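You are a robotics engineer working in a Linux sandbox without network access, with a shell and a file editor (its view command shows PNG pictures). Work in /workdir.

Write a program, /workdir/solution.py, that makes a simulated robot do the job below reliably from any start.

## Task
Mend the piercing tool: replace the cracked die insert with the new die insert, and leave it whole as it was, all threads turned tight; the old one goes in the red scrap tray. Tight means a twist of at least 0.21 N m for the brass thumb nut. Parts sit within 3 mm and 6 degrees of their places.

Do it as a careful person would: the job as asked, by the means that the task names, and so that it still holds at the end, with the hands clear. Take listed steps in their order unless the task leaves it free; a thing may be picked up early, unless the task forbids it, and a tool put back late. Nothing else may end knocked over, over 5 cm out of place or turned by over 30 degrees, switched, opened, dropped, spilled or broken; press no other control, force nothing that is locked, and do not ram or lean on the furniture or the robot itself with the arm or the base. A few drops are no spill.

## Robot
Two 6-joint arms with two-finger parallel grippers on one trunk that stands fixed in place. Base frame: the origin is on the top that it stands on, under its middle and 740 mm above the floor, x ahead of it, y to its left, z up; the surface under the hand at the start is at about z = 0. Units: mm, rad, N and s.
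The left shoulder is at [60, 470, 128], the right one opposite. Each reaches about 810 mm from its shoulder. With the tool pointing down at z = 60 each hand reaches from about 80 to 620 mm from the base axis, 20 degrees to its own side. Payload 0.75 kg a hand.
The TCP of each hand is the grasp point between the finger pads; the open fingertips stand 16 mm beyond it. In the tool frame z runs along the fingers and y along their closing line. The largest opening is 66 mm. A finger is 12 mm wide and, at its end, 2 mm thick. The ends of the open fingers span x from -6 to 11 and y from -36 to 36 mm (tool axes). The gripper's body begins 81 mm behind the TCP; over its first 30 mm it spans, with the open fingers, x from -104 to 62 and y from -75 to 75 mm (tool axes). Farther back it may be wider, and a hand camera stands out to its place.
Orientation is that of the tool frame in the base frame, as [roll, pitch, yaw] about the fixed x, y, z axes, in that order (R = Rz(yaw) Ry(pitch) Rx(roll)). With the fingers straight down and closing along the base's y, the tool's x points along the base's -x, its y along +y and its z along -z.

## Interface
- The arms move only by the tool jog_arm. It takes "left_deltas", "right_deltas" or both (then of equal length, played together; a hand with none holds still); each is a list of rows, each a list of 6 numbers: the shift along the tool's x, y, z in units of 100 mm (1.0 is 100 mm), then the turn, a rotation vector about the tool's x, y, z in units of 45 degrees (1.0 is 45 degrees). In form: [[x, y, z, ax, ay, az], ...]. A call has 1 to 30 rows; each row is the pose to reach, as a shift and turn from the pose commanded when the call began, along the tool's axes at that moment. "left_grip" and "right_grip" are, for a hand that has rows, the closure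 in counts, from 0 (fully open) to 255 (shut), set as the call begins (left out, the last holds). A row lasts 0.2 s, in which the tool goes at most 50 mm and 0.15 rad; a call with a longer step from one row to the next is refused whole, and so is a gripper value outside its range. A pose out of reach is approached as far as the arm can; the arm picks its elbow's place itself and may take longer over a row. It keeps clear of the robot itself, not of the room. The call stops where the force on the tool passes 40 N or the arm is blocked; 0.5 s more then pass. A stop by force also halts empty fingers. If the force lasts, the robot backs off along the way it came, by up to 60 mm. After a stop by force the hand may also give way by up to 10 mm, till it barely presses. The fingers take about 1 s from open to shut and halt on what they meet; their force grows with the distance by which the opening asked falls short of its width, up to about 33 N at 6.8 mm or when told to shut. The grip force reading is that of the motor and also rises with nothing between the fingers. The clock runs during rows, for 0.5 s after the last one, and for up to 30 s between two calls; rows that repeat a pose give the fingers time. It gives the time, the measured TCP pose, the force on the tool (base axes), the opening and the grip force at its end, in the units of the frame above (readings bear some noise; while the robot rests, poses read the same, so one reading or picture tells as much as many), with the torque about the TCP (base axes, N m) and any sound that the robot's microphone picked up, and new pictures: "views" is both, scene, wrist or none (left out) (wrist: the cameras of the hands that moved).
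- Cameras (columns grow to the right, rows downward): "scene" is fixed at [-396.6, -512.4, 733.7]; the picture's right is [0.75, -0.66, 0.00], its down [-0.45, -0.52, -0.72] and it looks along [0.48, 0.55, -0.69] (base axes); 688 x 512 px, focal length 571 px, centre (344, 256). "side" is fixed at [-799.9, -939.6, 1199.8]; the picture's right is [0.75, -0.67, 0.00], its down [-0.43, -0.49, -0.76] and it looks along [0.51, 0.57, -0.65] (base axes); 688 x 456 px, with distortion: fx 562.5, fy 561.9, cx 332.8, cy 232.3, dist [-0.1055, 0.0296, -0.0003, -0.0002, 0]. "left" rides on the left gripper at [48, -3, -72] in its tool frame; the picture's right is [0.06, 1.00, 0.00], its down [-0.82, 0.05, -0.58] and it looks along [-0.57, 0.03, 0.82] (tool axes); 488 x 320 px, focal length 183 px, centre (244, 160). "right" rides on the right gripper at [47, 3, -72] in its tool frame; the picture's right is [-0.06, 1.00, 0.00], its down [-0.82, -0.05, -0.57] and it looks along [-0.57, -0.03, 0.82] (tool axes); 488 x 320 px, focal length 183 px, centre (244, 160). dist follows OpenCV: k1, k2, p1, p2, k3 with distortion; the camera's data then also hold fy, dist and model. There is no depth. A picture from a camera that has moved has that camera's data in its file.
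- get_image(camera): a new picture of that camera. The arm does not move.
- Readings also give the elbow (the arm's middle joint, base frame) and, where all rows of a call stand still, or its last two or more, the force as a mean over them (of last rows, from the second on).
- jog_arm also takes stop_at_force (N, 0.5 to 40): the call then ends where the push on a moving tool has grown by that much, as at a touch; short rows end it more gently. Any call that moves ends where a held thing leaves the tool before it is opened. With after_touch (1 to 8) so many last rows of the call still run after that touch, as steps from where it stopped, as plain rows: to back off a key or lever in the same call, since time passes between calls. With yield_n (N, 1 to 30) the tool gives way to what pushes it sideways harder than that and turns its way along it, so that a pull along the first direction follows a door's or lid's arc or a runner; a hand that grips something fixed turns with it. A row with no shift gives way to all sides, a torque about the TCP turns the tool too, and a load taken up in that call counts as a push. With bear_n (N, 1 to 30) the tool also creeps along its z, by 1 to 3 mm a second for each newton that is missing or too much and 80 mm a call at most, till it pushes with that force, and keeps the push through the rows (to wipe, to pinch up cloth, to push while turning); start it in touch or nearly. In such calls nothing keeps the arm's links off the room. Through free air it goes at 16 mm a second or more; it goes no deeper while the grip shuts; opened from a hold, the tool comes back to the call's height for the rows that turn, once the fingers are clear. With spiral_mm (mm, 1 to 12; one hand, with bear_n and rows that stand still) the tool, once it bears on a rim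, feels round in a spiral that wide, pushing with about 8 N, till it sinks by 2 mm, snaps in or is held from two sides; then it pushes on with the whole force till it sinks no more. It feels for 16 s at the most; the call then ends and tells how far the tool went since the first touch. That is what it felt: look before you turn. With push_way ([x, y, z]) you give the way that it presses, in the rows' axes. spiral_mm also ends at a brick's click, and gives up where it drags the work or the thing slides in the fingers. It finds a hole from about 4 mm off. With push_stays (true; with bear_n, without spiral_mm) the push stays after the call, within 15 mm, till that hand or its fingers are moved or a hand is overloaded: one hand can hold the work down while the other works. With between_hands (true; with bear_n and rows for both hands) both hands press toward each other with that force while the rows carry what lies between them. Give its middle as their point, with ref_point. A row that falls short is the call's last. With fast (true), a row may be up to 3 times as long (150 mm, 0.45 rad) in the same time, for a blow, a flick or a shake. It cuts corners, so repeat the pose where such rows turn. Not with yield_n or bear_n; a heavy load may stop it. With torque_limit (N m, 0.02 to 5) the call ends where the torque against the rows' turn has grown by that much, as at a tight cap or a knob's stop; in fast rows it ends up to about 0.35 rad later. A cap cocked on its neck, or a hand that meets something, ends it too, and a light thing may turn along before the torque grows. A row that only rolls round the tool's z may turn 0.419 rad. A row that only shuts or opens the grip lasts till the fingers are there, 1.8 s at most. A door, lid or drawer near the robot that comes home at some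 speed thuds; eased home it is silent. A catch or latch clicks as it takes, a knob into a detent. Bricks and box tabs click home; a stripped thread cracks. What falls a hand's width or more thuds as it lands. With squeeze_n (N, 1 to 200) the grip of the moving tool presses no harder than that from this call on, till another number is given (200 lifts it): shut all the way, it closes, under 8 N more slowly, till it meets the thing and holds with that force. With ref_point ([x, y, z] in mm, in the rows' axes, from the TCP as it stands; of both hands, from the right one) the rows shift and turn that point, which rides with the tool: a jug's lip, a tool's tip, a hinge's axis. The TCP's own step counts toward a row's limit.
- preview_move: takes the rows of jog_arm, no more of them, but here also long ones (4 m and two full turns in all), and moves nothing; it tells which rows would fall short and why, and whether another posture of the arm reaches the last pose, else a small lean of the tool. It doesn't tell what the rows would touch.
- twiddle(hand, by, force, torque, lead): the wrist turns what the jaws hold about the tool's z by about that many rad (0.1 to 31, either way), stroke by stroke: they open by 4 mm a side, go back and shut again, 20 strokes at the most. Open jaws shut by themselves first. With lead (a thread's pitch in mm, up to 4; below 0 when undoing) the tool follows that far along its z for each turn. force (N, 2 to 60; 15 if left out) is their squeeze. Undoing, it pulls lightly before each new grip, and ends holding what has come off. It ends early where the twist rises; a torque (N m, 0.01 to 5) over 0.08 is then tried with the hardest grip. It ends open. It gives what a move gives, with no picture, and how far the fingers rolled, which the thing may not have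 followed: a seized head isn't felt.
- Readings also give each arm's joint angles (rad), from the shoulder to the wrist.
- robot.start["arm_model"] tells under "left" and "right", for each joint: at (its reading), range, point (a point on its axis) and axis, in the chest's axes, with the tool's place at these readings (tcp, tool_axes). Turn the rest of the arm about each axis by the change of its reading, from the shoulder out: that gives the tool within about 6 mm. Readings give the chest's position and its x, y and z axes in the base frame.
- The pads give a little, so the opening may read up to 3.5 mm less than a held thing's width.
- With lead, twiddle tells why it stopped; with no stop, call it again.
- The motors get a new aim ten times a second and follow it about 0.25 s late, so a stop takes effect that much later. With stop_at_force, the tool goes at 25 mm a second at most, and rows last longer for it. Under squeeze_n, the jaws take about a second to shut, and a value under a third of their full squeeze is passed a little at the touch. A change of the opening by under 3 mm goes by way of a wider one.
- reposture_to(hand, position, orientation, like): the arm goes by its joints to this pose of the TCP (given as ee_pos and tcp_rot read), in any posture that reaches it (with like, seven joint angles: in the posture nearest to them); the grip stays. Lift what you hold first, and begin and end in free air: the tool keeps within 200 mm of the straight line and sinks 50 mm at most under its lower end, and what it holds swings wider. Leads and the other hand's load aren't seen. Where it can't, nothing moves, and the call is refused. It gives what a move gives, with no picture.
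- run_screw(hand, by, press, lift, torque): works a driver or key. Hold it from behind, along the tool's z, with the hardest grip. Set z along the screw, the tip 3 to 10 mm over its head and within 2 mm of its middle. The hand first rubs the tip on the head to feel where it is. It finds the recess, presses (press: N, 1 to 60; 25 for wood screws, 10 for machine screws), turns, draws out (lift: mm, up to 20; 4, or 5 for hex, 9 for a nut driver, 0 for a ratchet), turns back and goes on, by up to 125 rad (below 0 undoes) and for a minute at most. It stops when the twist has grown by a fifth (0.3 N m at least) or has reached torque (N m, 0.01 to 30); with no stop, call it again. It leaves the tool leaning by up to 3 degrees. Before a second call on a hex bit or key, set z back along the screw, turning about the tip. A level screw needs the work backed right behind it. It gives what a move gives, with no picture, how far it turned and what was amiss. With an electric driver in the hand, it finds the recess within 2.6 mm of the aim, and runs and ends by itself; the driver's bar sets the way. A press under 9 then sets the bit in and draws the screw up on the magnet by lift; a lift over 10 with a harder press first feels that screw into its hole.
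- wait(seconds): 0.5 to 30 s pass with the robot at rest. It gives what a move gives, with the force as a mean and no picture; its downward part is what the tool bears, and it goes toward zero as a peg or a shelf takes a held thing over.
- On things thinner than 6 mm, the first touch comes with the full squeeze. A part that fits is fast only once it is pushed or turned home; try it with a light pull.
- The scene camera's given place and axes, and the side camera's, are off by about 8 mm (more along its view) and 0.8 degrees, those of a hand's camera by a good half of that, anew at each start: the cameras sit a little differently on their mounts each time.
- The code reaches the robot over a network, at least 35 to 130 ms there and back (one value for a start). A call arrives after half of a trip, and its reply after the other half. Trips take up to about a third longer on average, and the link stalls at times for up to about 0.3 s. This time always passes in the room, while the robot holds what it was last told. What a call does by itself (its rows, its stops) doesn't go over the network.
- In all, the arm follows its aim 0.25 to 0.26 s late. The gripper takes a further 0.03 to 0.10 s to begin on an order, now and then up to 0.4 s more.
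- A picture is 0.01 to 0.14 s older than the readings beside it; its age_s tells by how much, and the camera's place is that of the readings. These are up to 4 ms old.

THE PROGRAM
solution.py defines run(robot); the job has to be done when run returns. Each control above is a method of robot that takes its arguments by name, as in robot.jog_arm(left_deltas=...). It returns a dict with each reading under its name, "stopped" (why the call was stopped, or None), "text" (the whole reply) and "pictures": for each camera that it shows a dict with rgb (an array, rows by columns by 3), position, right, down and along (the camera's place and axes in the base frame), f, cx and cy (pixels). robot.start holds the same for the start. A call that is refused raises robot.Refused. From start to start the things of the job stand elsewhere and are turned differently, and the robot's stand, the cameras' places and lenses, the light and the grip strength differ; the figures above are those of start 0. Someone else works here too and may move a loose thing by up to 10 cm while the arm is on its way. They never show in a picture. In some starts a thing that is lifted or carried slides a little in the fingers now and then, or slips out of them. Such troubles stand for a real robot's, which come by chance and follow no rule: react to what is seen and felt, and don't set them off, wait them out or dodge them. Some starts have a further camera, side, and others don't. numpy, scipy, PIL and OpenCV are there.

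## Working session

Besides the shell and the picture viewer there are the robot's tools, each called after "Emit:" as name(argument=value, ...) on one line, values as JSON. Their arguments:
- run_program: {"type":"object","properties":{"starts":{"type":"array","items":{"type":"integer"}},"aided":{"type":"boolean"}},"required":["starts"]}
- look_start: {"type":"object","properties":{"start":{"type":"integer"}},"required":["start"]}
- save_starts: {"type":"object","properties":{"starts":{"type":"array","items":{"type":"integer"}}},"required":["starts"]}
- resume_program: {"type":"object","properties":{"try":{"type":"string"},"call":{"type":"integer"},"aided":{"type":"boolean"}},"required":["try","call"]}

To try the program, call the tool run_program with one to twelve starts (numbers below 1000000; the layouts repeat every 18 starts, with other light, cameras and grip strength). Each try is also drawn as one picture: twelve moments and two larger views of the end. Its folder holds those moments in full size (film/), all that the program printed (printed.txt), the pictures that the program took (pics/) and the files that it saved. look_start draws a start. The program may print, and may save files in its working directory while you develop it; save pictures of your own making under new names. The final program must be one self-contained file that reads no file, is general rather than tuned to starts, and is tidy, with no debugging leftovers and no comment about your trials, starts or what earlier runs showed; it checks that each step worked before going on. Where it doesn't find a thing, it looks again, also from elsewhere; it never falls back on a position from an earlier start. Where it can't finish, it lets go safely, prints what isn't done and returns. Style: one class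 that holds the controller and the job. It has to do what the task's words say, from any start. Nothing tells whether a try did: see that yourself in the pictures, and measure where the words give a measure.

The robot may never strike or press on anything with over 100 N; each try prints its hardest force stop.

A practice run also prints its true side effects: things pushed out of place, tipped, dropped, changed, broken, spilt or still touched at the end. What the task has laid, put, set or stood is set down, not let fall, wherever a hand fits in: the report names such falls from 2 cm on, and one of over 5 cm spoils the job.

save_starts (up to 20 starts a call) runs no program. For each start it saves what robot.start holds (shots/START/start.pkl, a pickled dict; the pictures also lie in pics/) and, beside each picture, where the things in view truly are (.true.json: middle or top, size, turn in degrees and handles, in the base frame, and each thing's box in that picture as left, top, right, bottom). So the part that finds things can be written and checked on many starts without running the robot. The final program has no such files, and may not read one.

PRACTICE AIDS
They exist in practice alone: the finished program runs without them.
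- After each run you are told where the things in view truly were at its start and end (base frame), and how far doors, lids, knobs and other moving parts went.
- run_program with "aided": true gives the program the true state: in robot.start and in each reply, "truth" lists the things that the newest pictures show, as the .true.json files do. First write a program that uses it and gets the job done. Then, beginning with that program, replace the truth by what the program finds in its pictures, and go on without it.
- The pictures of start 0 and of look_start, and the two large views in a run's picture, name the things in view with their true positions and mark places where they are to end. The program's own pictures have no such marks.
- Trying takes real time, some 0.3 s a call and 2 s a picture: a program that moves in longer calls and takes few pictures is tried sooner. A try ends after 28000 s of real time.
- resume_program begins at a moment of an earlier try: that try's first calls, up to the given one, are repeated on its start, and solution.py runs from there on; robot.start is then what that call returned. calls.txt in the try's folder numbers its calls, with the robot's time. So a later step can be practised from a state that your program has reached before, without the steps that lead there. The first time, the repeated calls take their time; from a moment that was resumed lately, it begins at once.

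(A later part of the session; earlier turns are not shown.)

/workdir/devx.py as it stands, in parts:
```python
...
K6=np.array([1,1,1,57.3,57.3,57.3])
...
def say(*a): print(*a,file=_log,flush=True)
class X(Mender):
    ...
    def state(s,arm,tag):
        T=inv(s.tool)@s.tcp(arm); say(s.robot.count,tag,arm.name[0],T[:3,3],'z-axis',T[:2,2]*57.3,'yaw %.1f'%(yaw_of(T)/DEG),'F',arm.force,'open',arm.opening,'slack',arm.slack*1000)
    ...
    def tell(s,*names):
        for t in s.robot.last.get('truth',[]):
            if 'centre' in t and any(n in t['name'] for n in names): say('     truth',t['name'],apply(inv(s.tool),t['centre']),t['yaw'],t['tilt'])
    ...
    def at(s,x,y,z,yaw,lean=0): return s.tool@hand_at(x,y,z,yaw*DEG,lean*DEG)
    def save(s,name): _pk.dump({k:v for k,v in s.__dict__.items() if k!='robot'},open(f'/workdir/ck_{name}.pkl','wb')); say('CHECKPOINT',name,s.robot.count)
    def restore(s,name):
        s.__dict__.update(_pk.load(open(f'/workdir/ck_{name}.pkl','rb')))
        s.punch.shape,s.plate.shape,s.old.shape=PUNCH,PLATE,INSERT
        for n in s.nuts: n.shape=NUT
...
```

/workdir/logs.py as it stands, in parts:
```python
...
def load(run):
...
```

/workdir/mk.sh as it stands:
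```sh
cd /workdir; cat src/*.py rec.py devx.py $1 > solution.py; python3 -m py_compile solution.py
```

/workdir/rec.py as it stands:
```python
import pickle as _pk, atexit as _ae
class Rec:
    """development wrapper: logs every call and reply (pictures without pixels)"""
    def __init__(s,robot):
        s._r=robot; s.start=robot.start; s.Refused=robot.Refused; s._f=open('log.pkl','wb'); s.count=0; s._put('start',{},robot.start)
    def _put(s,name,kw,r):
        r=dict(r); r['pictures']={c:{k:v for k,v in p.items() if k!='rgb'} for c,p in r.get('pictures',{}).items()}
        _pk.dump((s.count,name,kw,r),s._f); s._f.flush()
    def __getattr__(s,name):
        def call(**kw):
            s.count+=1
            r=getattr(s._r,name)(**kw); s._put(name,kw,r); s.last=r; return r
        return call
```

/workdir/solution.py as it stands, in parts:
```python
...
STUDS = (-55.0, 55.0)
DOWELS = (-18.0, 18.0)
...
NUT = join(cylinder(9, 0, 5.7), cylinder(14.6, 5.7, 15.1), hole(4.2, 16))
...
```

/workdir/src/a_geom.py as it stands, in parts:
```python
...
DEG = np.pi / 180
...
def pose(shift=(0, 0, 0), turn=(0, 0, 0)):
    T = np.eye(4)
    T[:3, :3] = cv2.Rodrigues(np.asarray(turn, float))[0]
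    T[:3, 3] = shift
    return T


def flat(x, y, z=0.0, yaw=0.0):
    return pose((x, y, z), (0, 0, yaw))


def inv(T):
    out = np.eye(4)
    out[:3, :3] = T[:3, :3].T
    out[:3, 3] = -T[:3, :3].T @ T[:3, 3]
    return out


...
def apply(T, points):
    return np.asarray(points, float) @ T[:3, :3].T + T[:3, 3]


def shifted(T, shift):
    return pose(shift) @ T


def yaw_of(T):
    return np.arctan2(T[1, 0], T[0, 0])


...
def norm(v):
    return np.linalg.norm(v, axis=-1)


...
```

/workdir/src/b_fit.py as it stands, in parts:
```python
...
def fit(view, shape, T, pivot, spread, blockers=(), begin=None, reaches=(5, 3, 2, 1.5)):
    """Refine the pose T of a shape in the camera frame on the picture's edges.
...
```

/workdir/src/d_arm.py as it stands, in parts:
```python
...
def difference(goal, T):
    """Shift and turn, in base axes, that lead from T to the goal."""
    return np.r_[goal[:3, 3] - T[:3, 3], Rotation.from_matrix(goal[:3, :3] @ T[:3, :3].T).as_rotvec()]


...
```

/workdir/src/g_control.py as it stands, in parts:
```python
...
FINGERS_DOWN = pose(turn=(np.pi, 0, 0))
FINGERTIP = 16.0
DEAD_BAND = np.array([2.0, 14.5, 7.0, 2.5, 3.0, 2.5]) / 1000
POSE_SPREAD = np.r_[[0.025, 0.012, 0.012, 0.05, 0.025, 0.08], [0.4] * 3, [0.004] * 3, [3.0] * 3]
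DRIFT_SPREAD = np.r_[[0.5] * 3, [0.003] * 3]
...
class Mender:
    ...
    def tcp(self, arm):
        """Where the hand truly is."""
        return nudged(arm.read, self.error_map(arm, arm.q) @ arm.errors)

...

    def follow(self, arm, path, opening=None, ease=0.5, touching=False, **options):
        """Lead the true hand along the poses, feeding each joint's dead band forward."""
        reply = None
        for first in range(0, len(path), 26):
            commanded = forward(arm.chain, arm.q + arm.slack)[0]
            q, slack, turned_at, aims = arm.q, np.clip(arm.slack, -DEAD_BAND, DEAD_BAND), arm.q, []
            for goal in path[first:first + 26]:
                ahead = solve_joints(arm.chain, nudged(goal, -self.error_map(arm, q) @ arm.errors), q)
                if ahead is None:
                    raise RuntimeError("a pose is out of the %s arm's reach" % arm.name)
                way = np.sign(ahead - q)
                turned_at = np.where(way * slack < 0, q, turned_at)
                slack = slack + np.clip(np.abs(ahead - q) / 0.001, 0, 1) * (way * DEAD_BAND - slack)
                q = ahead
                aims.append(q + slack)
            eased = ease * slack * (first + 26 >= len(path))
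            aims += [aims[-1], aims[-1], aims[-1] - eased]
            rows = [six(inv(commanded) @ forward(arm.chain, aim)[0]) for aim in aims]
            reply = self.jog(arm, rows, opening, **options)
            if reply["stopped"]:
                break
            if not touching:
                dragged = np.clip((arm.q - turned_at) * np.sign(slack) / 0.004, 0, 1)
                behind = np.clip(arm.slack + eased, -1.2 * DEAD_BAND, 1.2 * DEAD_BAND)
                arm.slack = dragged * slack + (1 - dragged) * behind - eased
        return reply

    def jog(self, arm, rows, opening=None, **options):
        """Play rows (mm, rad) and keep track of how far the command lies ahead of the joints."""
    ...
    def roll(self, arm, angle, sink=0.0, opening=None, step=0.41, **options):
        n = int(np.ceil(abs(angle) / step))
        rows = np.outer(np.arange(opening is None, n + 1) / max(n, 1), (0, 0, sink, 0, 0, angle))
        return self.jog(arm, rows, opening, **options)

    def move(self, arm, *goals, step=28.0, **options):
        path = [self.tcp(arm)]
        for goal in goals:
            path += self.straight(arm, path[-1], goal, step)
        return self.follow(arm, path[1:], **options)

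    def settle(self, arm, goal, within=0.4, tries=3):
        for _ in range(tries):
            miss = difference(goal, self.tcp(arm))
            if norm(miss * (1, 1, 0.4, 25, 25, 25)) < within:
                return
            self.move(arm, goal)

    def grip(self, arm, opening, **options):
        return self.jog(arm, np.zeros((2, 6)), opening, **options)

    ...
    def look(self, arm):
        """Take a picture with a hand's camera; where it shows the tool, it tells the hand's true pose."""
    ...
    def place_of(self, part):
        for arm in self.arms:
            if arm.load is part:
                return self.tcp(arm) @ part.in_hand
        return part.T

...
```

View /workdir/v/a.png

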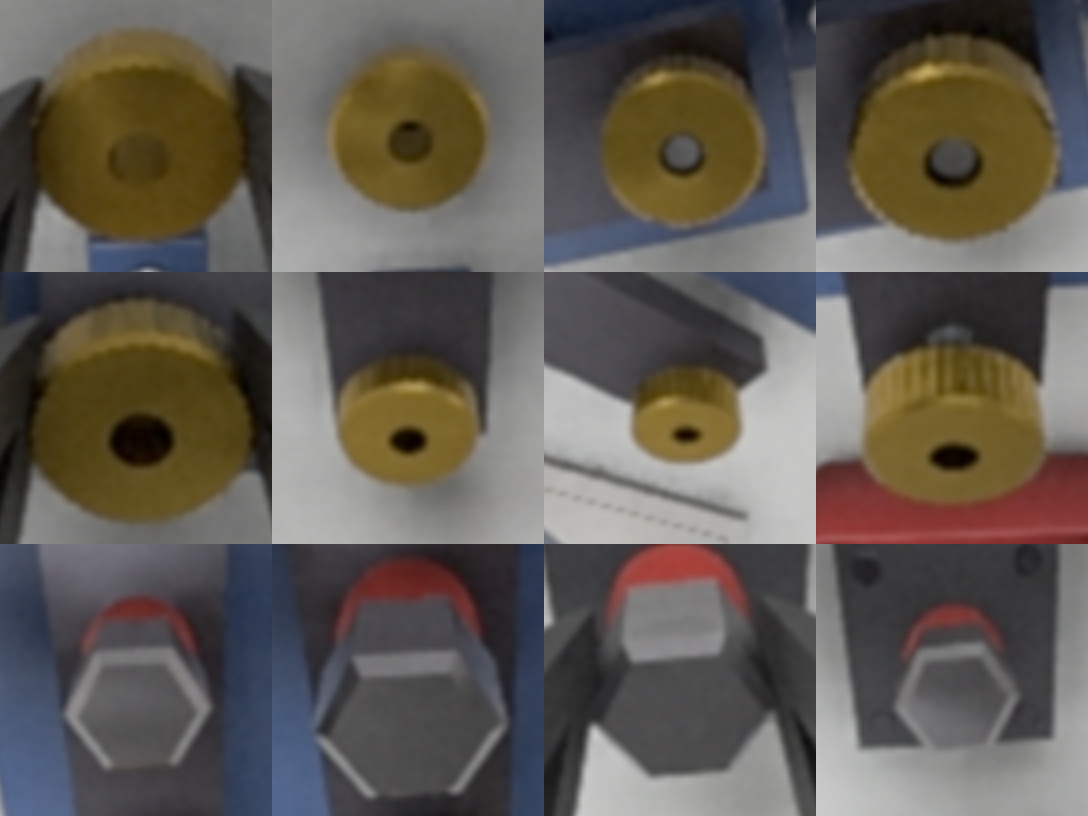

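```bash
cd /workdir && python3 - <<'E'
s=open('src/g_control.py').read()
s=s.replace("[2.0, 14.5, 7.0, 2.5, 3.0, 2.5]","[2.3, 16.0, 7.5, 3.0, 3.3, 3.0]")
s=s.replace("""                aims.append(q + slack)
""","""                aims.append(q + slack - SHOULDER * self.sag(arm, goal) + SHOULDER * sag)
""").replace("""            for goal in path[first:first + 26]:""","""            sag = self.sag(arm, self.tcp(arm))
            for goal in path[first:first + 26]:""")
s=s.replace("""    def follow(""",'''    def sag(self, arm, T):
        """The angle by which the shoulder gives under the arm and its load."""
        return norm(T[:2, 3] - arm.shoulder[:2]) * (ARM_WEIGHT + (arm.load.weight if arm.load else 0)) * SHOULDER_GIVE

    def take_load(self, arm, part):
        before = self.sag(arm, arm.read)
        arm.load = part
        arm.slack = arm.slack + SHOULDER * (self.sag(arm, arm.read) - before)

    def follow(''')
s=s.replace("POSE_SPREAD =","SHOULDER = np.eye(6)[1]\nSHOULDER_GIVE = 6e-6\nARM_WEIGHT = 9.0\nPOSE_SPREAD =",1)
open('src/g_control.py','w').write(s)
E
cat >> devx.py <<'E'
    def xinspect(s,arm):
        v=s.look(arm); p=arm.load; tight=p.shape is NUT
        f=fit(v,p.shape,inv(arm.mount)@p.in_hand,inv(arm.mount)@pose((0,0,10)),[3,.7,.1 if tight else 3,.004,.004 if tight else .05,.01],reaches=(8,5,3,2,1.5))
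        say('     inhand %.2f %d'%(f.score,f.support),f.change*K6); p.in_hand=arm.mount@f.T
    def xinsert(s,arm,T,lead,off=(0,0,0),pins=(0,),bear=8):
        part=arm.load; T=T@flat(off[0],off[1],0,off[2]*DEG); hand=lambda h:shifted(T,(0,0,h))@inv(part.in_hand)
        where=lambda:difference(inv(s.tool)@s.place_of(part),inv(s.tool)@T@inv(flat(off[0],off[1],0,off[2]*DEG)))*K6
        P=np.c_[pins,np.zeros((len(pins),2))]; miss=lambda:norm((apply(s.place_of(part),P)-apply(T,P))[:,:2]).max()
        mv=lambda *a,**k:Mender.move(s,*a,**k)
        mv(arm,hand(lead+16),step=4); s.xinspect(arm); mv(arm,hand(lead+8),step=3,ease=0); s.xinspect(arm); ms=[miss()]
        for gap in (4,3,2.5,2,2):
            mv(arm,hand(lead+gap),step=2,ease=0); ms.append(miss())
            if ms[-1]<.55: break
        say('  TRY',off,'misses',np.array(ms),'at',where())
        mv(arm,hand(lead-6),step=1.5,ease=0,touching=True); say('     entered',where(),'F',arm.force)
        if where()[2]>lead-3:
            r=s.jog(arm,np.zeros((3,6)),bear_n=bear,spiral_mm=4); say('     SPIRAL',where(),'F',arm.force,'t',r['t']); s.xinspect(arm)
        mv(arm,hand(max(-3,where()[2]-30)) if where()[2]<lead-3 else s.tcp(arm),step=2,ease=0,touching=True); say('     end',where(),'F',arm.force)
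        return where()[2]<2
E
cat > exp8.py <<'E'
def run(robot):
    s=X.__new__(X); s.robot=Rec(robot); op=robot.start['right_opening']; z=robot.start['right_ee_pos'][2]
    kind='nutoff' if op<32 else 'plate' if z>85 else 'insert'
    s.restore(kind); L,R=s.arms; p=R.load; p.weight=dict(nutoff=.6,plate=4.6,insert=2.7)[kind]
    T,lead,pins=dict(nutoff=(flat(55,0,66),7,(0,)),plate=(flat(0,0,47),26,STUDS),insert=(flat(0,0,25),7,DOWELS))[kind]
    if kind=='nutoff': p.in_hand=pose((0,0,22))@FINGERS_DOWN; T=T@flat(0,0,0,100*DEG)
    for off in ((0,0,0),(1,0,0),(0,-1,0),(-1.5,0,0),(0,2,0),(2.5,-1,0),(-2,-2,0),(0,0,2 if kind=='plate' else 5),(0,0,0)):
        ok=s.xinsert(R,s.tool@T,lead,off,pins); s.look(R); s.tell('nut' if kind=='nutoff' else 'plate' if kind=='plate' else 'cracked')
        if off!=(0,0,0) or s.robot.count<40: Mender.move(s,R,shifted(s.tcp(R),(0,0,lead+6)),step=4)
    if kind!='nutoff' or not ok: return
    s.save('nuton')
    for k in range(16):
        r=s.roll(R,200*DEG,0.7,opening=0,step=0.3,torque_limit=0.2,views='wrist'); s.state(R,'stroke M %s'%r['right_moment']); s.tell('nut')
        if r['stopped']: break
        s.roll(R,-200*DEG,0,opening=42); R.load=None
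        s.settle(R,s.at(55,0,max(84-.7*k,78),100),1.0,2)
    s.grip(R,42); s.move(R,s.at(55,0,78,30)); s.settle(R,s.at(55,0,78,30),.7,2); s.grip(R,0); s.save('snug')
    for k in range(14):
        r=s.roll(R,0.02,views='wrist' if k%3==2 else 'none'); s.state(R,'tighten M %s'%r['right_moment']); s.tell('nut')
        if abs(r['right_moment'][2])>0.7: break
    s.grip(R,42); s.move(R,s.at(55,0,125,0),step=6); s.look(R); s.tell('nut')
E
./mk.sh exp8.py
```

```text
(no output)
```

Emit:
resume_program(try="009_start17", call=77, aided=true)

```text
start 17: the program ran to its end; ended at 423 s after 155 calls; force stops 0; side effects: none; picture: runs/012_start17/film.png
truly, at the start (base frame, mm): new die insert middle [50.0, -152.0, 9.0], turned -175.0 degrees; stripper plate middle [180.0, -50.0, 53.0], turned -90.0 degrees; piercing punch middle [180.0, -50.0, 68.0], turned -90.0 degrees; brass thumb nut middle [180.0, 5.0, 67.0], turned -90.0 degrees; brass thumb nut middle [180.0, -105.0, 67.0], turned -90.0 degrees; cracked die insert middle [180.0, -50.0, 34.0], turned -90.0 degrees; scrap tray top [180.0, 210.0, 4.0], turned -90.0 degrees; leaflet middle [454.0, -92.0, 133.0], turned -80.0 degrees; red scrap tray middle [180.0, 210.0, 15.0], turned -90.0 degrees
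truly, at the end (base frame, mm): new die insert middle [50.0, -152.0, 9.0], turned -175.0 degrees; stripper plate middle [180.0, -50.0, 53.0], turned -90.0 degrees; piercing punch middle [249.0, -248.0, 30.0], turned -87.0 degrees; spacer bush middle [180.0, 5.0, 36.0], turned -90.0 degrees; brass thumb nut middle [180.0, 5.0, 67.0], turned -90.0 degrees; brass thumb nut middle [180.0, -105.0, 67.0], turned 132.0 degrees; cracked die insert middle [180.0, -50.0, 34.0], turned -90.0 degrees; scrap tray top [180.0, 210.0, 4.0], turned -90.0 degrees; red scrap tray middle [180.0, 210.0, 15.0], turned -90.0 degrees; leaflet middle [454.0, -92.0, 133.0], turned -80.0 degrees
```

```bash
cd /workdir && cat runs/012_start17/dev.txt | grep -v "look\|\[-55\| move " | tr -s ' ' | uniq | cut -c1-210
```

```text
 inhand 0.96 70 [ 0.4 -0.2 -0. -0. -0.1 -0. ]
 inhand 0.98 72 [ 0. 0. -0.1 -0. -0.1 -0. ]
 TRY (0, 0, 0) misses [0.6 0.3] at [-0.3 0.1 11. 0.2 0.2 -0.1]
 entered [-0.8 0.2 2.8 0.1 0. -0.1] F [-0.2 1.5 6.3]
 end [ 0.1 0.1 0.5 0. -0.1 -0.1] F [-0.6 1.3 16. ]
 truth brass thumb nut [55. 0. 74.] -60.0 0
 inhand 0.97 71 [ 0.1 0.1 0. -0. 0.1 -0. ]
 inhand 0.98 72 [ 0. 0. -0. -0. 0. -0.]
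 TRY (1, 0, 0) misses [0.4 0.6 0.5] at [ 0.2 0.7 9.7 0. 0. -0. ]
 entered [-0.2 0.3 2. -0.2 0.1 -0. ] F [0.6 1.9 6. ]
 end [-0.3 -0.2 1.1 -0.2 0.1 -0. ] F [ 1. 4.5 18.9]
 truth brass thumb nut [55. 0. 74.] -60.0 0
 inhand 0.92 66 [ 0.5 -0. 0.1 -0. 0.2 -0. ]
 inhand 0.97 70 [-0. -0. 0.1 -0. 0.2 -0. ]
 TRY (0, -1, 0) misses [1. 1.2 0.5] at [ 0.5 0.3 9.7 0. -0. 0.2]
 entered [-0.4 0.2 1.9 -0.3 -0. -0.2] F [0.4 0.3 7.6]
 end [-0.4 0.4 1.8 0.1 -0. 0.2] F [ 3. 5.5 18.6]
 truth brass thumb nut [55. 0. 74.] -59.0 0
 inhand 0.84 60 [ 0.9 0. 0.1 -0. 0.2 -0. ]
 inhand 0.83 61 [-0.1 0. 0.1 -0. 0.1 -0. ]
 TRY (-1.5, 0, 0) misses [0.3 0.7 1. 0.7 0.7 0.5] at [ 0.1 -1.9 9.6 -0.1 -0.2 0. ]
 entered [-0.6 -1.6 9.3 0.1 0.9 -0.2] F [-0.7 3.6 23.6]
 # 40 ['the right tool went since the first touch: [2.4, -0.2, -6.6]', 'stopped in row 3 (right hand): it sank and bears again, or is held from two sides; the commanded pose is now the measured one']
 SPIRAL [-0.6 0.8 3. 0. 1.5 -0.2] F [-0.4 2.1 0.1] t 203.4
 inhand 0.83 62 [ 0. -0.2 0.1 -0. 0.1 -0. ]
 end [-0.6 1.1 2.5 0.5 0.7 -0.2] F [ -2.4 -15.7 7.2]
 truth brass thumb nut [55. 0. 74.] -59.0 0
 inhand 0.86 62 [-0.1 0. 0.1 -0. 0.1 -0. ]
 inhand 0.90 64 [-0. 0.1 0.1 -0. 0.1 -0. ]
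 TRY (0, 2, 0) misses [1.5 0.8 0.6 0.6 0.7 0.4] at [-2.4 -0.4 9.2 0. 0.1 0.1]
 entered [-2.6 -0.4 8.8 0. 0.2 0.1] F [-0.3 0.1 20.9]
 # 55 ['the right tool went since the first touch: [1.2, -2.5, -6.5]', 'stopped in row 3 (right hand): it sank and bears again, or is held from two sides; the commanded pose is now the measured one']
 SPIRAL [-0.6 0.7 2.4 0. 1.2 -0.1] F [0.6 1.7 1. ] t 229.1
 inhand 0.93 68 [-0.1 -0. 0.1 -0. 0.1 -0. ]
 end [-0.6 0.8 2.1 0.3 0.2 -0.3] F [ -4.6 -18.8 9.6]
 truth brass thumb nut [55. 0. 74.] -58.0 0
 inhand 0.95 68 [-0.1 0.1 0.1 -0. 0.1 -0. ]
 inhand 0.98 70 [-0.1 0. 0.1 -0. 0.1 -0. ]
 TRY (2.5, -1, 0) misses [0.3 0.6 0.2] at [ 0.6 2.8 9.1 0.1 0.1 -0.1]
 entered [-0. 3.6 7.3 0.1 0.6 -0.1] F [ 2.8 5.8 17.7]
 # 67 ['the right tool went since the first touch: [-1.9, 0.3, -5.4]', 'stopped in row 3 (right hand): it sank and bears again, or is held from two sides; the commanded pose is now the measured one']
 SPIRAL [-0.6 1.9 1.8 -0.2 1.3 0.2] F [0.2 0.8 3.2] t 248.9
 inhand 0.84 62 [-1.3 0.1 -0. 0. -0. 0. ]
 end [-0.2 0.6 1.9 -0.2 0.6 0.1] F [ -7.7 -14.9 6.8]
 truth brass thumb nut [55. 1. 76.] -58.0 8
 inhand 0.78 58 [-0. -0.2 -0. 0. 0. -0. ]
 inhand 0.83 61 [ 0. 0.1 -0. 0. 0. -0. ]
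 TRY (-2, -2, 0) misses [1.4 1.7 1.1 0.7 0.6 0.6] at [ 2. -2.1 8.2 0.1 0.1 -0.3]
 entered [ 0.3 -1.4 7.8 0.1 0.7 0.1] F [ 1.4 2.4 17.6]
 # 82 ['the right tool went since the first touch: [-14.5, -1.5, -8.4]', 'stopped in row 3 (right hand): it sank and bears again, or is held from two sides; the commanded pose is now the measured one']
 SPIRAL [ 1.4 -15.9 -0.6 0.7 1.3 -0.1] F [0.5 2.4 3.6] t 280.6
 inhand 0.59 39 [-0.4 -0.1 0. 0. 0.1 -0. ]
 end [ 0.8 -13. -0. -1. 0.1 0.6] F [-15.3 -15.9 6.6]
 truth brass thumb nut [ 56. -12. 75.] -58.0 8
 inhand 0.64 42 [-0.2 0. 0. 0. 0.1 -0. ]
 inhand 0.63 42 [-0. 0. 0. 0. 0.1 -0. ]
 TRY (0, 0, 5) misses [1.3 0.5] at [ 0.5 0. 11. 0.1 0.1 5.1]
 entered [-0.4 0.6 5.9 0.2 0.7 4.8] F [ 1.1 1.7 18.9]
 # 93 ['the right tool went since the first touch: [1.1, 0.8, -6.5]', 'stopped in row 3 (right hand): it sank and bears again, or is held from two sides; the commanded pose is now the measured one']
 SPIRAL [-0.8 1.5 -0.6 -0.3 -0. 4.8] F [0.1 0.9 2.2] t 301.1
 inhand 0.66 42 [-3.2 -0.1 -0.1 0. -0.1 0. ]
 end [-0.1 -1.3 -0.5 0.1 -0.1 4.8] F [-2. -3.8 13.1]
 truth brass thumb nut [54. 2. 77.] -53.0 14
 inhand 0.67 43 [ 0.1 -0.2 -0.1 0. -0.1 0. ]
 inhand 0.69 44 [ 0. 0.1 -0.1 0. -0.1 -0. ]
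 TRY (0, 0, 0) misses [1.8 1. 1.2 0.3] at [-0.3 0. 10.1 0.1 0.4 -0.2]
 entered [-0.6 -0.8 2.6 -0.4 0. 0.3] F [1. 2.4 8.2]
 end [-0.5 -1.5 -0.1 -0.4 -0.1 0.1] F [ 1.2 3. 15.4]
 truth brass thumb nut [55. 2. 77.] -58.0 14
CHECKPOINT nuton 107
108 stroke M [-0.18, 0.31, 0.01] r [55. 0. 84.8] z-axis [-0.6 -2.8] yaw -99.3 F [-1.9 -3.3 7.9] open 26.9 slack [ -4.6 13.7 12.2 -10.1 -16.3 13.1]
 truth brass thumb nut [55. 0. 74.] 104.0 0
112 stroke M [-0.17, 0.12, 0.0] r [55.2 -0.5 83.3] z-axis [-0.8 -0.7] yaw -99.4 F [3.9 9.8 0. ] open 28.9 slack [-1.2 -5.3 -0.8 1.9 0.4 6.2]
 truth brass thumb nut [55. 0. 74.] -94.0 0
115 stroke M [-0.04, -0.09, 0.1] r [55.5 -0.5 82.9] z-axis [-0.9 -0.8] yaw -99.2 F [-2.1 2.3 -0.6] open 27.2 slack [-2.4 10.2 -5.7 -3.9 2.7 11.3]
 truth brass thumb nut [55. 0. 73.] 62.0 0
117 stroke M [0.55, -0.18, 0.04] r [55.4 0.2 82.8] z-axis [-1. -0.6] yaw -99.7 F [-1.7 -3.4 0.1] open 28.6 slack [-1.6 11.6 -5.4 -2. 3.5 3.2]
 truth brass thumb nut [55. 0. 72.] -135.0 0
119 stroke M [-0.37, 0.02, 0.1] r [55.2 -0.7 82.2] z-axis [-1. -0.8] yaw -99.3 F [-2.2 2. 0.4] open 27.9 slack [-2.5 10.6 -3.4 -5. -0.2 10.5]
 truth brass thumb nut [55. 0. 71.] 23.0 0
121 stroke M [-0.46, -0.05, 0.07] r [54.9 -0.9 81.5] z-axis [-1. -0.6] yaw -99.1 F [-1. 1.8 0.4] open 27.0 slack [-4.6 11.3 -4.6 -2.1 2.8 10.2]
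 truth brass thumb nut [55. 0. 71.] -169.0 0
123 stroke M [0.61, -0.22, 0.0] r [55.2 0.3 80.9] z-axis [-1.1 -0.5] yaw -99.4 F [-1.6 -5.5 -1. ] open 29.0 slack [-2.3 12. -5.2 -0. 4.1 5.5]
 truth brass thumb nut [55. 0. 70.] -7.0 0
125 stroke M [-0.37, -0.02, 0.14] r [55.3 0.2 80.7] z-axis [-1. -0.6] yaw -99.6 F [0.5 4.8 4.2] open 27.0 slack [-1.5 12.4 -3.9 -2. 1.2 4.2]
 truth brass thumb nut [55. 0. 69.] 150.0 0
127 stroke M [0.64, -0.14, -0.06] r [55.3 0.2 80.4] z-axis [-1.1 -0.5] yaw -99.5 F [-1.6 -7.6 0.3] open 28.9 slack [-1.8 14.2 -5. -1.2 2.6 4.5]
 truth brass thumb nut [55. 0. 69.] -48.0 0
129 stroke M [-0.34, 0.01, 0.08] r [55.4 -0.5 79.7] z-axis [-1. -0.6] yaw -99.1 F [2.1 6.8 5.9] open 27.2 slack [-3. 13.9 -4.3 -2. -0.1 10.7]
 truth brass thumb nut [55. 0. 68.] 107.0 0
131 stroke M [0.34, 0.01, -0.02] r [55.4 0.5 79.3] z-axis [-1.1 -0.6] yaw -99.3 F [ 0.1 -0.9 2.5] open 28.7 slack [-0.4 14.1 -3.4 -2.2 -0.2 10.3]
 truth brass thumb nut [55. 0. 67.] -91.0 0
 # 133 ['stopped in row 11 (right hand): the torque grew by the amount asked; the commanded pose is now the measured one']
133 stroke M [-0.04, -0.01, -0.15] r [57.9 -0.8 78.8] z-axis [ 0.3 -1. ] yaw -29.9 F [0.2 0.5 0.8] open 27.6 slack [0. 0. 0. 0. 0. 0.]
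 truth brass thumb nut [55. 0. 67.] 133.0 0
CHECKPOINT snug 138
139 tighten M [0.3, -0.08, 0.07] r [55.8 0.5 76.9] z-axis [0.4 0.1] yaw 29.3 F [ 0. 1.8 -0.1] open 27.8 slack [ 0.9 -10.3 -3.4 -4.5 -1.9 17.2]
 truth brass thumb nut [55. 0. 67.] 133.0 0
140 tighten M [0.47, -0.16, 0.1] r [56. 0.5 76.9] z-axis [0.4 0.2] yaw 28.1 F [-1.1 -2. -0.2] open 27.6 slack [ -0.1 -10. -3.8 -2. -2.1 14.1]
 truth brass thumb nut [55. 0. 67.] 133.0 0
141 tighten M [0.41, -0.13, 0.06] r [56.2 0.6 76.9] z-axis [0.5 0.1] yaw 27.0 F [-0.5 -2.4 0.2] open 27.3 slack [ 0.3 -10.2 -3.5 -1.9 -3.5 15.4]
 truth brass thumb nut [55. 0. 67.] 133.0 0
142 tighten M [0.37, -0.1, 0.04] r [56.4 0.6 77. ] z-axis [0.5 0.1] yaw 26.0 F [-0.8 -1. 0.3] open 27.2 slack [ 0.8 -9.8 -3.7 -2.7 -4.2 18.3]
 truth brass thumb nut [55. 0. 67.] 133.0 0
143 tighten M [0.15, -0.07, 0.16] r [56.4 0.5 77. ] z-axis [0.5 0. ] yaw 24.6 F [-1.4 -2. 0.3] open 27.0 slack [ 0.9 -10. -3.5 -3.5 -4.7 14.8]
 truth brass thumb nut [55. 0. 67.] 133.0 0
144 tighten M [-0.07, 0.15, 0.1] r [56.3 0.5 77.1] z-axis [0.5 0. ] yaw 23.7 F [ 0.7 1.7 -0.7] open 27.0 slack [ 0.9 -10. -3.1 -3.4 -4.9 18.6]
 truth brass thumb nut [55. 0. 67.] 133.0 0
145 tighten M [-0.16, 0.18, 0.2] r [56.3 0.5 77.1] z-axis [0.5 0.1] yaw 22.7 F [2.7 0.4 0.3] open 27.0 slack [ 0.4 -9.5 -3.8 -2.5 -3.8 20.8]
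 truth brass thumb nut [55. 0. 67.] 133.0 0
146 tighten M [-0.17, 0.22, 0.24] r [56.3 0.5 77.1] z-axis [0.5 0. ] yaw 21.5 F [ 1.1 2. -0.4] open 26.9 slack [ 0.8 -9.7 -3.4 -3.3 -4.3 20.6]
 truth brass thumb nut [55. 0. 67.] 133.0 0
147 tighten M [-0.34, 0.17, 0.3] r [56.3 0.5 77.2] z-axis [0.4 0.1] yaw 20.7 F [2.5 5.5 0.8] open 26.9 slack [ 0.4 -9.1 -3.9 -2.4 -3.6 25.7]
 truth brass thumb nut [55. 0. 67.] 133.0 0
148 tighten M [-0.16, 0.17, 0.29] r [56.3 0.6 77.2] z-axis [0.5 0.1] yaw 19.8 F [1.3 1. 0.2] open 26.9 slack [-0.7 -9.6 -3.2 -0.1 -4.6 28.6]
 truth brass thumb nut [55. 0. 67.] 132.0 0
149 tighten M [-0.17, 0.2, 0.37] r [56.3 0.6 77.2] z-axis [0.5 0.1] yaw 18.7 F [1.5 1.1 0.3] open 26.9 slack [-0.7 -9.5 -3.4 -0.1 -4.4 28.5]
 truth brass thumb nut [55. 0. 67.] 132.0 0
150 tighten M [0.0, 0.14, 0.41] r [56.2 0.6 77.3] z-axis [0.4 0.2] yaw 17.9 F [ 0.6 -1.1 -0.4] open 27.0 slack [-1.7 -8.9 -3.9 1.8 -3.3 32.7]
 truth brass thumb nut [55. 0. 67.] 132.0 0
151 tighten M [0.09, 0.1, 0.45] r [56.2 0.6 77.3] z-axis [0.4 0.2] yaw 16.8 F [ 0.3 -1.8 -1.4] open 27.0 slack [-1.7 -8.8 -4. 1.9 -3.1 33.6]
 truth brass thumb nut [55. 0. 67.] 132.0 0
152 tighten M [0.11, 0.11, 0.51] r [56.2 0.6 77.3] z-axis [0.5 0.3] yaw 15.9 F [ 0.5 -2.2 0.9] open 27.0 slack [-2.3 -9.7 -2.7 3.2 -5. 36.4]
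 truth brass thumb nut [55. 0. 67.] 132.0 0
```

```bash
cd /workdir
cat > exp9.py <<'E'
def run(robot):
    s=X.__new__(X); s.robot=Rec(robot); s.restore('snug'); L,R=s.arms
    def step(a):
        r=s.roll(R,a,views='wrist'); y=[t['yaw'] for t in r['truth'] if 'nut' in t['name'] and t['centre'][1]<-50]
        say('%.1f nut %s M %.2f open %.1f'%(yaw_of(inv(s.tool)@s.tcp(R))/DEG,y,r['right_moment'][2],R.opening)); return r['right_moment'][2]
    for k in range(18): step(-0.05)
    say('tighten')
    for k in range(40):
        if step(0.05)>0.42: break
    s.grip(R,42); s.grip(R,0); say('loosen')
    for k in range(14): step(-0.05)
E
./mk.sh exp9.py
```

```text
(no output)
```

Emit:
resume_program(try="012_start17", call=215, aided=true)

```text
start 17: the program ran to its end; ended at 500 s after 74 calls; force stops 1, the hardest at 47 N; side effects: none; picture: runs/013_start17/film.png
truly, at the start (base frame, mm): new die insert middle [50.0, -152.0, 9.0], turned -175.0 degrees; stripper plate middle [180.0, -50.0, 53.0], turned -90.0 degrees; piercing punch middle [180.0, -50.0, 68.0], turned -90.0 degrees; brass thumb nut middle [180.0, 5.0, 67.0], turned -90.0 degrees; brass thumb nut middle [180.0, -105.0, 67.0], turned -90.0 degrees; cracked die insert middle [180.0, -50.0, 34.0], turned -90.0 degrees; scrap tray top [180.0, 210.0, 4.0], turned -90.0 degrees; leaflet middle [454.0, -92.0, 133.0], turned -80.0 degrees; red scrap tray middle [180.0, 210.0, 15.0], turned -90.0 degrees
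truly, at the end (base frame, mm): new die insert middle [50.0, -152.0, 9.0], turned -175.0 degrees; stripper plate middle [180.0, -50.0, 53.0], turned -90.0 degrees; piercing punch middle [249.0, -248.0, 30.0], turned -87.0 degrees; spacer bush middle [180.0, 5.0, 36.0], turned -90.0 degrees; brass thumb nut middle [180.0, 5.0, 67.0], turned -90.0 degrees; brass thumb nut middle [342.0, -157.0, 14.0], turned -24.0 degrees; cracked die insert middle [180.0, -50.0, 34.0], turned -90.0 degrees; scrap tray top [180.0, 210.0, 4.0], turned -90.0 degrees; leaflet middle [454.0, -92.0, 133.0], turned -80.0 degrees; red scrap tray middle [180.0, 210.0, 15.0], turned -90.0 degrees
```

```bash
cd /workdir && cat runs/013_start17/dev.txt | tr '\n' ';' ; ./mk.sh exp8.py
```

```text
-133.0 nut [-24.0] M 0.01 open 0.0;-129.9 nut [-24.0] M 0.04 open 0.0;-127.2 nut [-24.0] M -0.02 open 0.0;-124.4 nut [-24.0] M 0.03 open 0.0;-121.6 nut [-24.0] M -0.05 open 0.0;-118.8 nut [-24.0] M 0.01 open 0.0;-115.6 nut [-24.0] M 0.04 open 0.0;-113.0 nut [-24.0] M 0.04 open 0.0;-110.0 nut [-24.0] M 0.05 open 0.0;-107.2 nut [-24.0] M -0.02 open 0.0;-104.7 nut [-24.0] M -0.03 open 0.0;-101.5 nut [-24.0] M 0.04 open 0.0;-98.9 nut [-24.0] M -0.01 open 0.0;-96.0 nut [-24.0] M -0.08 open 0.0;-92.9 nut [-24.0] M 0.02 open 0.0;-90.2 nut [-24.0] M -0.06 open 0.0;-87.6 nut [-24.0] M -0.07 open 0.0;-84.4 nut [-24.0] M 0.00 open 0.0;tighten;-86.5 nut [-24.0] M 0.05 open 0.0;-89.4 nut [-24.0] M 0.05 open 0.0;-92.2 nut [-24.0] M 0.08 open 0.0;-95.3 nut [-24.0] M 0.04 open 0.0;-98.2 nut [-24.0] M -0.05 open 0.0;-100.9 nut [-24.0] M 0.01 open 0.0;-104.0 nut [-24.0] M -0.02 open 0.0;-107.0 nut [-24.0] M -0.03 open 0.0;-109.5 nut [-24.0] M 0.04 open 0.0;-112.7 nut [-24.0] M -0.02 open 0.0;-115.4 nut [-24.0] M -0.02 open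 0.0;-118.0 nut [-24.0] M 0.03 open 0.0;-121.2 nut [-24.0] M -0.06 open 0.0;-124.1 nut [-24.0] M -0.04 open 0.0;-126.8 nut [-24.0] M -0.02 open 0.0;-129.8 nut [-24.0] M 0.03 open 0.0;-132.4 nut [-24.0] M 0.00 open 0.0;-135.4 nut [-24.0] M 0.01 open 0.0;-138.6 nut [-24.0] M 0.01 open 0.0;-141.0 nut [-24.0] M -0.01 open 0.0;-143.9 nut [-24.0] M -0.02 open 0.0;-146.8 nut [-24.0] M -0.02 open 0.0;-149.9 nut [-24.0] M -0.05 open 0.0;-152.4 nut [-24.0] M -0.03 open 0.0;-155.4 nut [-24.0] M -0.04 open 0.0;-158.4 nut [-24.0] M -0.02 open 0.0;-161.0 nut [-24.0] M 0.00 open 0.0;-164.1 nut [-24.0] M 0.01 open 0.0;-166.8 nut [-24.0] M -0.02 open 0.0;-169.7 nut [-24.0] M 0.00 open 0.0;-172.6 nut [-24.0] M -0.03 open 0.0;-175.6 nut [-24.0] M -0.01 open 0.0;-178.2 nut [-24.0] M -0.01 open 0.0;178.8 nut [-24.0] M -0.01 open 0.0;175.8 nut [-24.0] M -0.03 open 0.0;173.2 nut [-24.0] M 0.03 open 0.0;170.2 nut [-24.0] M -0.05 open 0.0;167.4 nut [-24.0] M 0.03 open 0.0;165.1 nut [-24.0] M 0.11 open 0.0;   # 58 ['right hand out of reach, approached as far as the arm can: row 1 (row 1: joint 6 at its end (1 is at the shoulder); short by 2.0 mm and 0.052 rad)'];165.0 nut [-24.0] M 0.11 open 0.0;loosen;167.2 nut [-24.0] M -0.07 open 0.0;170.2 nut [-24.0] M 0.00 open 0.0;173.1 nut [-24.0] M -0.10 open 0.0;175.8 nut [-24.0] M -0.02 open 0.0;179.0 nut [-24.0] M 0.04 open 0.0;-178.3 nut [-24.0] M -0.02 open 0.0;-175.6 nut [-24.0] M 0.03 open 0.0;-172.8 nut [-24.0] M 0.00 open 0.0;-170.0 nut [-24.0] M -0.02 open 0.0;-166.8 nut [-24.0] M 0.05 open 0.0;-163.8 nut [-24.0] M 0.05 open 0.0;-161.3 nut [-24.0] M -0.01 open 0.0;-158.2 nut [-24.0] M 0.03 open 0.0;-155.1 nut [-24.0] M 0.01 open 0.0;
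```

Emit:
resume_program(try="011_start17", call=211, aided=true)

```text
start 17: the program ran to its end; ended at 561 s after 109 calls; force stops 0; side effects: insert cracked is still touched; picture: runs/014_start17/film.png
truly, at the start (base frame, mm): new die insert middle [50.0, -152.0, 9.0], turned -175.0 degrees; stripper plate middle [180.0, -50.0, 53.0], turned -90.0 degrees; piercing punch middle [180.0, -50.0, 68.0], turned -90.0 degrees; brass thumb nut middle [180.0, 5.0, 67.0], turned -90.0 degrees; brass thumb nut middle [180.0, -105.0, 67.0], turned -90.0 degrees; cracked die insert middle [180.0, -50.0, 34.0], turned -90.0 degrees; scrap tray top [180.0, 210.0, 4.0], turned -90.0 degrees; leaflet middle [454.0, -92.0, 133.0], turned -80.0 degrees; red scrap tray middle [180.0, 210.0, 15.0], turned -90.0 degrees
truly, at the end (base frame, mm): new die insert middle [50.0, -152.0, 9.0], turned -175.0 degrees; stripper plate middle [269.0, -30.0, 6.0], turned -90.0 degrees; piercing punch middle [249.0, -248.0, 30.0], turned -87.0 degrees; spacer bush middle [180.0, 5.0, 36.0], turned -90.0 degrees; spacer bush middle [180.0, -105.0, 36.0], turned -90.0 degrees; brass thumb nut middle [270.0, 26.0, 20.0], turned -142.0 degrees; brass thumb nut middle [180.0, -189.0, 8.0], turned -160.0 degrees; cracked die insert middle [180.0, -50.0, 34.0], turned -90.0 degrees; scrap tray top [180.0, 210.0, 4.0], turned -90.0 degrees; red scrap tray middle [180.0, 210.0, 15.0], turned -90.0 degrees; leaflet middle [454.0, -92.0, 133.0], turned -80.0 degrees
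```

Emit:
resume_program(try="011_start17", call=180, aided=true)

```text
start 17: the program ran to its end; ended at 573 s after 112 calls; force stops 2, the hardest at 49 N; side effects: stripper is still touched; stripper does not stay where it was left; picture: runs/015_start17/film.png
truly, at the start (base frame, mm): new die insert middle [50.0, -152.0, 9.0], turned -175.0 degrees; stripper plate middle [180.0, -50.0, 53.0], turned -90.0 degrees; piercing punch middle [180.0, -50.0, 68.0], turned -90.0 degrees; brass thumb nut middle [180.0, 5.0, 67.0], turned -90.0 degrees; brass thumb nut middle [180.0, -105.0, 67.0], turned -90.0 degrees; cracked die insert middle [180.0, -50.0, 34.0], turned -90.0 degrees; scrap tray top [180.0, 210.0, 4.0], turned -90.0 degrees; leaflet middle [454.0, -92.0, 133.0], turned -80.0 degrees; red scrap tray middle [180.0, 210.0, 15.0], turned -90.0 degrees
truly, at the end (base frame, mm): new die insert middle [50.0, -152.0, 9.0], turned -175.0 degrees; stripper plate middle [180.0, -50.0, 64.0], turned -90.0 degrees; piercing punch middle [249.0, -248.0, 30.0], turned -87.0 degrees; spacer bush middle [180.0, 5.0, 36.0], turned -90.0 degrees; brass thumb nut middle [185.0, 14.0, 75.0], turned -156.0 degrees; brass thumb nut middle [180.0, -189.0, 8.0], turned -160.0 degrees; cracked die insert middle [180.0, -50.0, 34.0], turned -90.0 degrees; scrap tray top [180.0, 210.0, 4.0], turned -90.0 degrees; red scrap tray middle [180.0, 210.0, 15.0], turned -90.0 degrees; leaflet middle [454.0, -92.0, 133.0], turned -80.0 degrees
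```

```bash
cd /workdir && for r in 014 015; do cat runs/${r}_start17/dev.txt | grep -v "look\|\[-55\| move \|inhand" | sed 's/the commanded pose.*//; s/the right tool went since the first touch//; s/stopped in row . (right hand)//' | tr -s ' ' | uniq | cut -c1-150; done
```

```text
 TRY (0, 0, 0) misses [1. 1.7 0.9 0.7 0.4] at [ 0.4 -0.1 8.8 0. -0.1 0. ]
 entered [-0.2 0.4 1.6 0. 0. 0.1] F [1.3 1.8 4.2]
 end [-0. 0.5 0.1 -0. 0. 0.1] F [ 3.5 8.7 14.5]
 truth cracked die insert [ 0. 0. 34.] -90.0 0
 TRY (1, 0, 0) misses [1.4 1.2 0.5] at [ 0.7 -0.2 10.4 -0.1 -0.2 -0.4]
 entered [0.5 0.3 1.2 0.1 0. 0.3] F [1. 2.3 3.6]
 end [-0. 0.5 0.2 -0.1 0.2 0.3] F [ 0.7 5.3 14.8]
 truth cracked die insert [ 0. 0. 34.] -90.0 0
 TRY (0, -1, 0) misses [1. 1.3 0.5] at [-0.5 -1. 9.3 0. 0. -0.4]
 entered [ 0.1 -0.3 1.6 0.2 -0.3 0.3] F [0.7 2.7 3.9]
 end [ 0.1 -0.2 0.2 0.1 -0.1 0.1] F [ 2.1 5.4 13.8]
 truth cracked die insert [ 0. 0. 34.] -90.0 0
 TRY (-1.5, 0, 0) misses [0.9 1.5 1.1 0.6 0.8 0.7] at [-0.9 0.2 8.7 -0. -0. 0.6]
 entered [-0.6 0.6 8.3 0.1 -0.1 -0.2] F [ 0.5 -4.8 17. ]
 # 43 [': [-0.6, -0.6, -8.1]', ': it sank and bears again, or is held from two sides; 
 SPIRAL [-0.2 -0.1 0.4 0.3 0.1 -0.2] F [-0.8 -2.3 -1.4] t 453.5
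 end [-0.3 -0.3 0.1 -0.1 0. -0.3] F [ -5.6 -21.2 8. ]
 truth cracked die insert [ 0. 0. 34.] -90.0 0
 TRY (0, 2, 0) misses [1.8 0.7 0.5] at [-0.5 1.9 9.8 -0. -0.1 -0.2]
 entered [-0.7 0.8 7.7 -0.2 -0.1 -0.1] F [ 1.4 4.4 17.9]
 # 55 [': [-0.4, -0.3, -7.9]', ': it sank and bears again, or is held from two sides; 
 SPIRAL [-0.2 0.6 0.2 -0.1 0. -0. ] F [ 0.2 -2.7 -2.8] t 470.3
 end [-0.4 0.5 0. -0.1 0.1 -0.1] F [ 0.6 6. 16.6]
 truth cracked die insert [ 0. 0. 34.] -90.0 0
 TRY (2.5, -1, 0) misses [0.6 1.1 1.6 0.3] at [ 2.7 -1.1 9.2 -0. -0.1 -0.3]
 entered [ 1.6 -0.5 9.1 0. 0.4 -0.2] F [ 0.5 2.9 20.8]
 # 68 [': [0.6, 2.3, -9.0]', ': it sank and bears again, or is held from two sides; 
 SPIRAL [-0.4 0. 0. -0. 0.1 -0.1] F [ 0.1 -3.2 -2.4] t 491.6
 end [ 0.1 -0.6 0.5 0.2 0.3 -0.2] F [ 6.3 18.1 2.8]
 truth cracked die insert [ 0. 0. 34.] -90.0 1
 TRY (-2, -2, 0) misses [0.6 1.2 0.6 0.6 0.5] at [-2.1 -1.6 9.1 -0. 0.3 0.2]
 entered [-2.2 -1.4 8.9 0.2 0.3 -0.1] F [ 0. -2.7 17. ]
 # 82 [': [1.5, -2.8, -8.9]', ': it sank and bears again, or is held from two sides; 
 SPIRAL [0.4 0. 0.3 0.2 0.6 0. ] F [-0.9 -1.8 -2. ] t 515.9
 end [-0.4 -0.5 0.2 0.1 0.1 0.1] F [ -3.4 -21.1 9.3]
 truth cracked die insert [ 0. 0. 34.] -90.0 0
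 TRY (0, 0, 5) misses [1. 0.4] at [-0.1 0.3 15.3 0.1 0.3 4.9]
 entered [-1.2 0.4 8.6 0.2 0.8 4.7] F [ 1. 3.8 17.5]
 # 93 [': [-9.7, -7.3, 0.1]']
 SPIRAL [ 6. -9.1 8.8 0.8 1.5 4.4] F [ -1.3 -13.5 5.8] t 541.7
 end [ 6.3 -9.1 9. 0.8 -0.2 4.4] F [ -0.8 -12.8 6.5]
 truth cracked die insert [ 6. -9. 43.] -86.0 1
 TRY (0, 0, 0) misses [1. 0.6 0.9 0.2] at [ 0.2 0. 9.4 -0.1 -0. -0. ]
 entered [-0.6 0.7 8. 0.4 0.3 -0. ] F [ 1.6 5.4 12.2]
 # 106 [': [-0.3, -0.3, -7.7]', ': it sank and bears again, or is held from two sides; 
 SPIRAL [-0.4 0.5 0.4 0.4 0.2 -0. ] F [ 0.1 -1.1 -1.9] t 558.9
 end [-0.4 0.4 0.1 -0.1 0.2 -0.1] F [ 1.6 5.9 19. ]
 truth cracked die insert [ 0. 0. 34.] -90.0 0
 TRY (0, 0, 0) misses [0.6 0.6 1.6 0.8 0.8 1.2] at [-0.2 -0.8 28. -0.1 -0. -0.4]
 entered [ 0.9 0.1 20.6 -0.1 0.1 -0. ] F [-0.4 1.3 1.6]
 end [-0.4 0.7 0.1 -0.1 0.1 0. ] F [1.4 2.9 8.7]
 truth stripper plate [-1. 0. 53.] -90.0 0
 TRY (1, 0, 0) misses [0.9 1. 0.2] at [ 1. 0.1 29.9 0.1 0.5 -0.1]
 entered [ 0.6 -0.2 23.2 -0. 0.2 -0.1] F [-0.8 -3.4 -0.5]
 # 21 [': [-0.7, -1.5, -12.0]', ': it sank and bears again, or is held from two sides; 
 SPIRAL [ 0.7 -0.3 -0.2 0.2 1.1 -0.2] F [-0.7 -3. -0.7] t 384.1
 end [ 0.6 -0.3 -0. 0.1 0.3 -0.2] F [ 3.5 14.6 5.8]
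 truth stripper plate [ 1. 0. 53.] -90.0 0
 TRY (0, -1, 0) misses [1.4 1.2 1.2 1.5 0.8 0.3] at [-0.3 -0.9 28. -0. -0. -0.1]
 entered [-0.4 -0.8 20.6 -0. -0.3 0. ] F [0.5 1.8 2.8]
 end [-0.4 -0.5 12. 0.2 0.6 -0.1] F [-1.9 -7.1 27.6]
 truth stripper plate [-1. -1. 65.] -90.0 0
 TRY (-1.5, 0, 0) misses [0.6 0.5] at [-1.3 -0.4 30.2 -0.1 0.2 -0. ]
 entered [-3. 0.8 27.2 0.4 1. -0.1] F [1.9 2.6 3.5]
 # 45 [': [0.6, -3.2, -6.4]', ': it sank and bears again, or is held from two sides; 
 SPIRAL [-0.2 1.6 19.5 0.6 2. 0.7] F [-1.1 -4.3 -1.9] t 426.8
 # 47 ['stopped in row 11 (right hand): the force on the tool passed its limit at 49 N (the readings are from after the stop); 
 end [ 1.5 2.1 20.8 0.4 -0.3 -0.2] F [-1.6 -7.1 -3.5]
 truth stripper plate [ 0. 1. 72.] -89.0 7
 TRY (0, 2, 0) misses [2.8 2.4 2. 0.4] at [ 0.2 2.2 32.1 0. 0.2 -0.1]
 entered [-2.2 2.9 31.2 0.1 1.3 -0.2] F [ 1.8 2.3 19.2]
 # 58 [': [-5.2, 7.7, -0.7]']
 SPIRAL [-9.9 -2.5 30.5 -0.3 1. -3. ] F [ -4.1 -17.1 6.6] t 461.1
 end [-12. -3.3 29.1 -0.3 4.1 -3.2] F [ -2.6 -14.5 5.8]
 truth stripper plate [-16. -4. 79.] -92.0 0
 TRY (2.5, -1, 0) misses [1.2 0.6 0.9 1.6 1.8 0.9] at [ 1.6 -1. 28.5 0.1 0.1 0.1]
 entered [ 0.3 -0.5 28.2 0.1 0.9 0.1] F [ 0. -1. 16.9]
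 # 73 [': [1.5, -3.3, -26.1]', ': it sank and bears again, or is held from two sides; 
 SPIRAL [ 4. 0.9 2.4 -0.4 -0.3 -1.4] F [-0.5 -1.4 -0.6] t 490.6
 end [-0.3 -0.2 0.3 0.3 0.6 -0.1] F [ 6.1 16.4 2. ]
 truth stripper plate [ 0. 0. 53.] -90.0 0
 TRY (-2, -2, 0) misses [1.8 0.4] at [-1.8 -2.4 30.4 -0.1 0.2 0. ]
 entered [-3.5 -1.4 29.4 0.1 1. -0.1] F [ 0.1 -1.8 9.5]
 # 84 [': [-4.7, 3.3, -0.5]']
 SPIRAL [-7. -6.3 29.1 0. 2. -1.6] F [ -4.2 -17. 7.4] t 521.1
 end [-12.1 -6.3 26.7 -0.1 -0.2 -1.6] F [ -3.8 -14.2 7.1]
 truth stripper plate [-12. -6. 79.] -92.0 0
 TRY (0, 0, 2) misses [1.5 0.7 0.5] at [ 0.3 0.2 29.9 0.1 0.3 2.2]
 entered [-2.9 0.7 27.1 0.1 0.9 1.9] F [ 1.4 -2.8 13.8]
 # 96 [': [1.3, -3.7, -6.1]', ': it sank and bears again, or is held from two sides; 
 SPIRAL [ 0.8 2. 20.9 -0.6 0.8 1. ] F [-2.6 -4.4 -6.7] t 549.3
 end [ 3.4 0.2 24.3 -0.3 1.5 1.7] F [-1.9 -3.3 -6. ]
 truth stripper plate [ 0. 1. 73.] -88.0 8
 # 106 [': the force on the tool passed its limit at 42 N (the readings are from after the stop); 
 TRY (0, 0, 0) misses [7.9 4. 4.1 4.4 4.4 4.4] at [ 4.4 -0.4 23.1 -0.2 -1.2 0.3]
 entered [ 1.7 -0.1 21.5 0.2 0.3 0.1] F [ -1.6 -23.2 14.3]
 end [-7.4 -0. 16.3 0.7 3.2 -0.1] F [ -3.3 -21.7 24.8]
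 truth stripper plate [ 0. 0. 64.] -90.0 7
```

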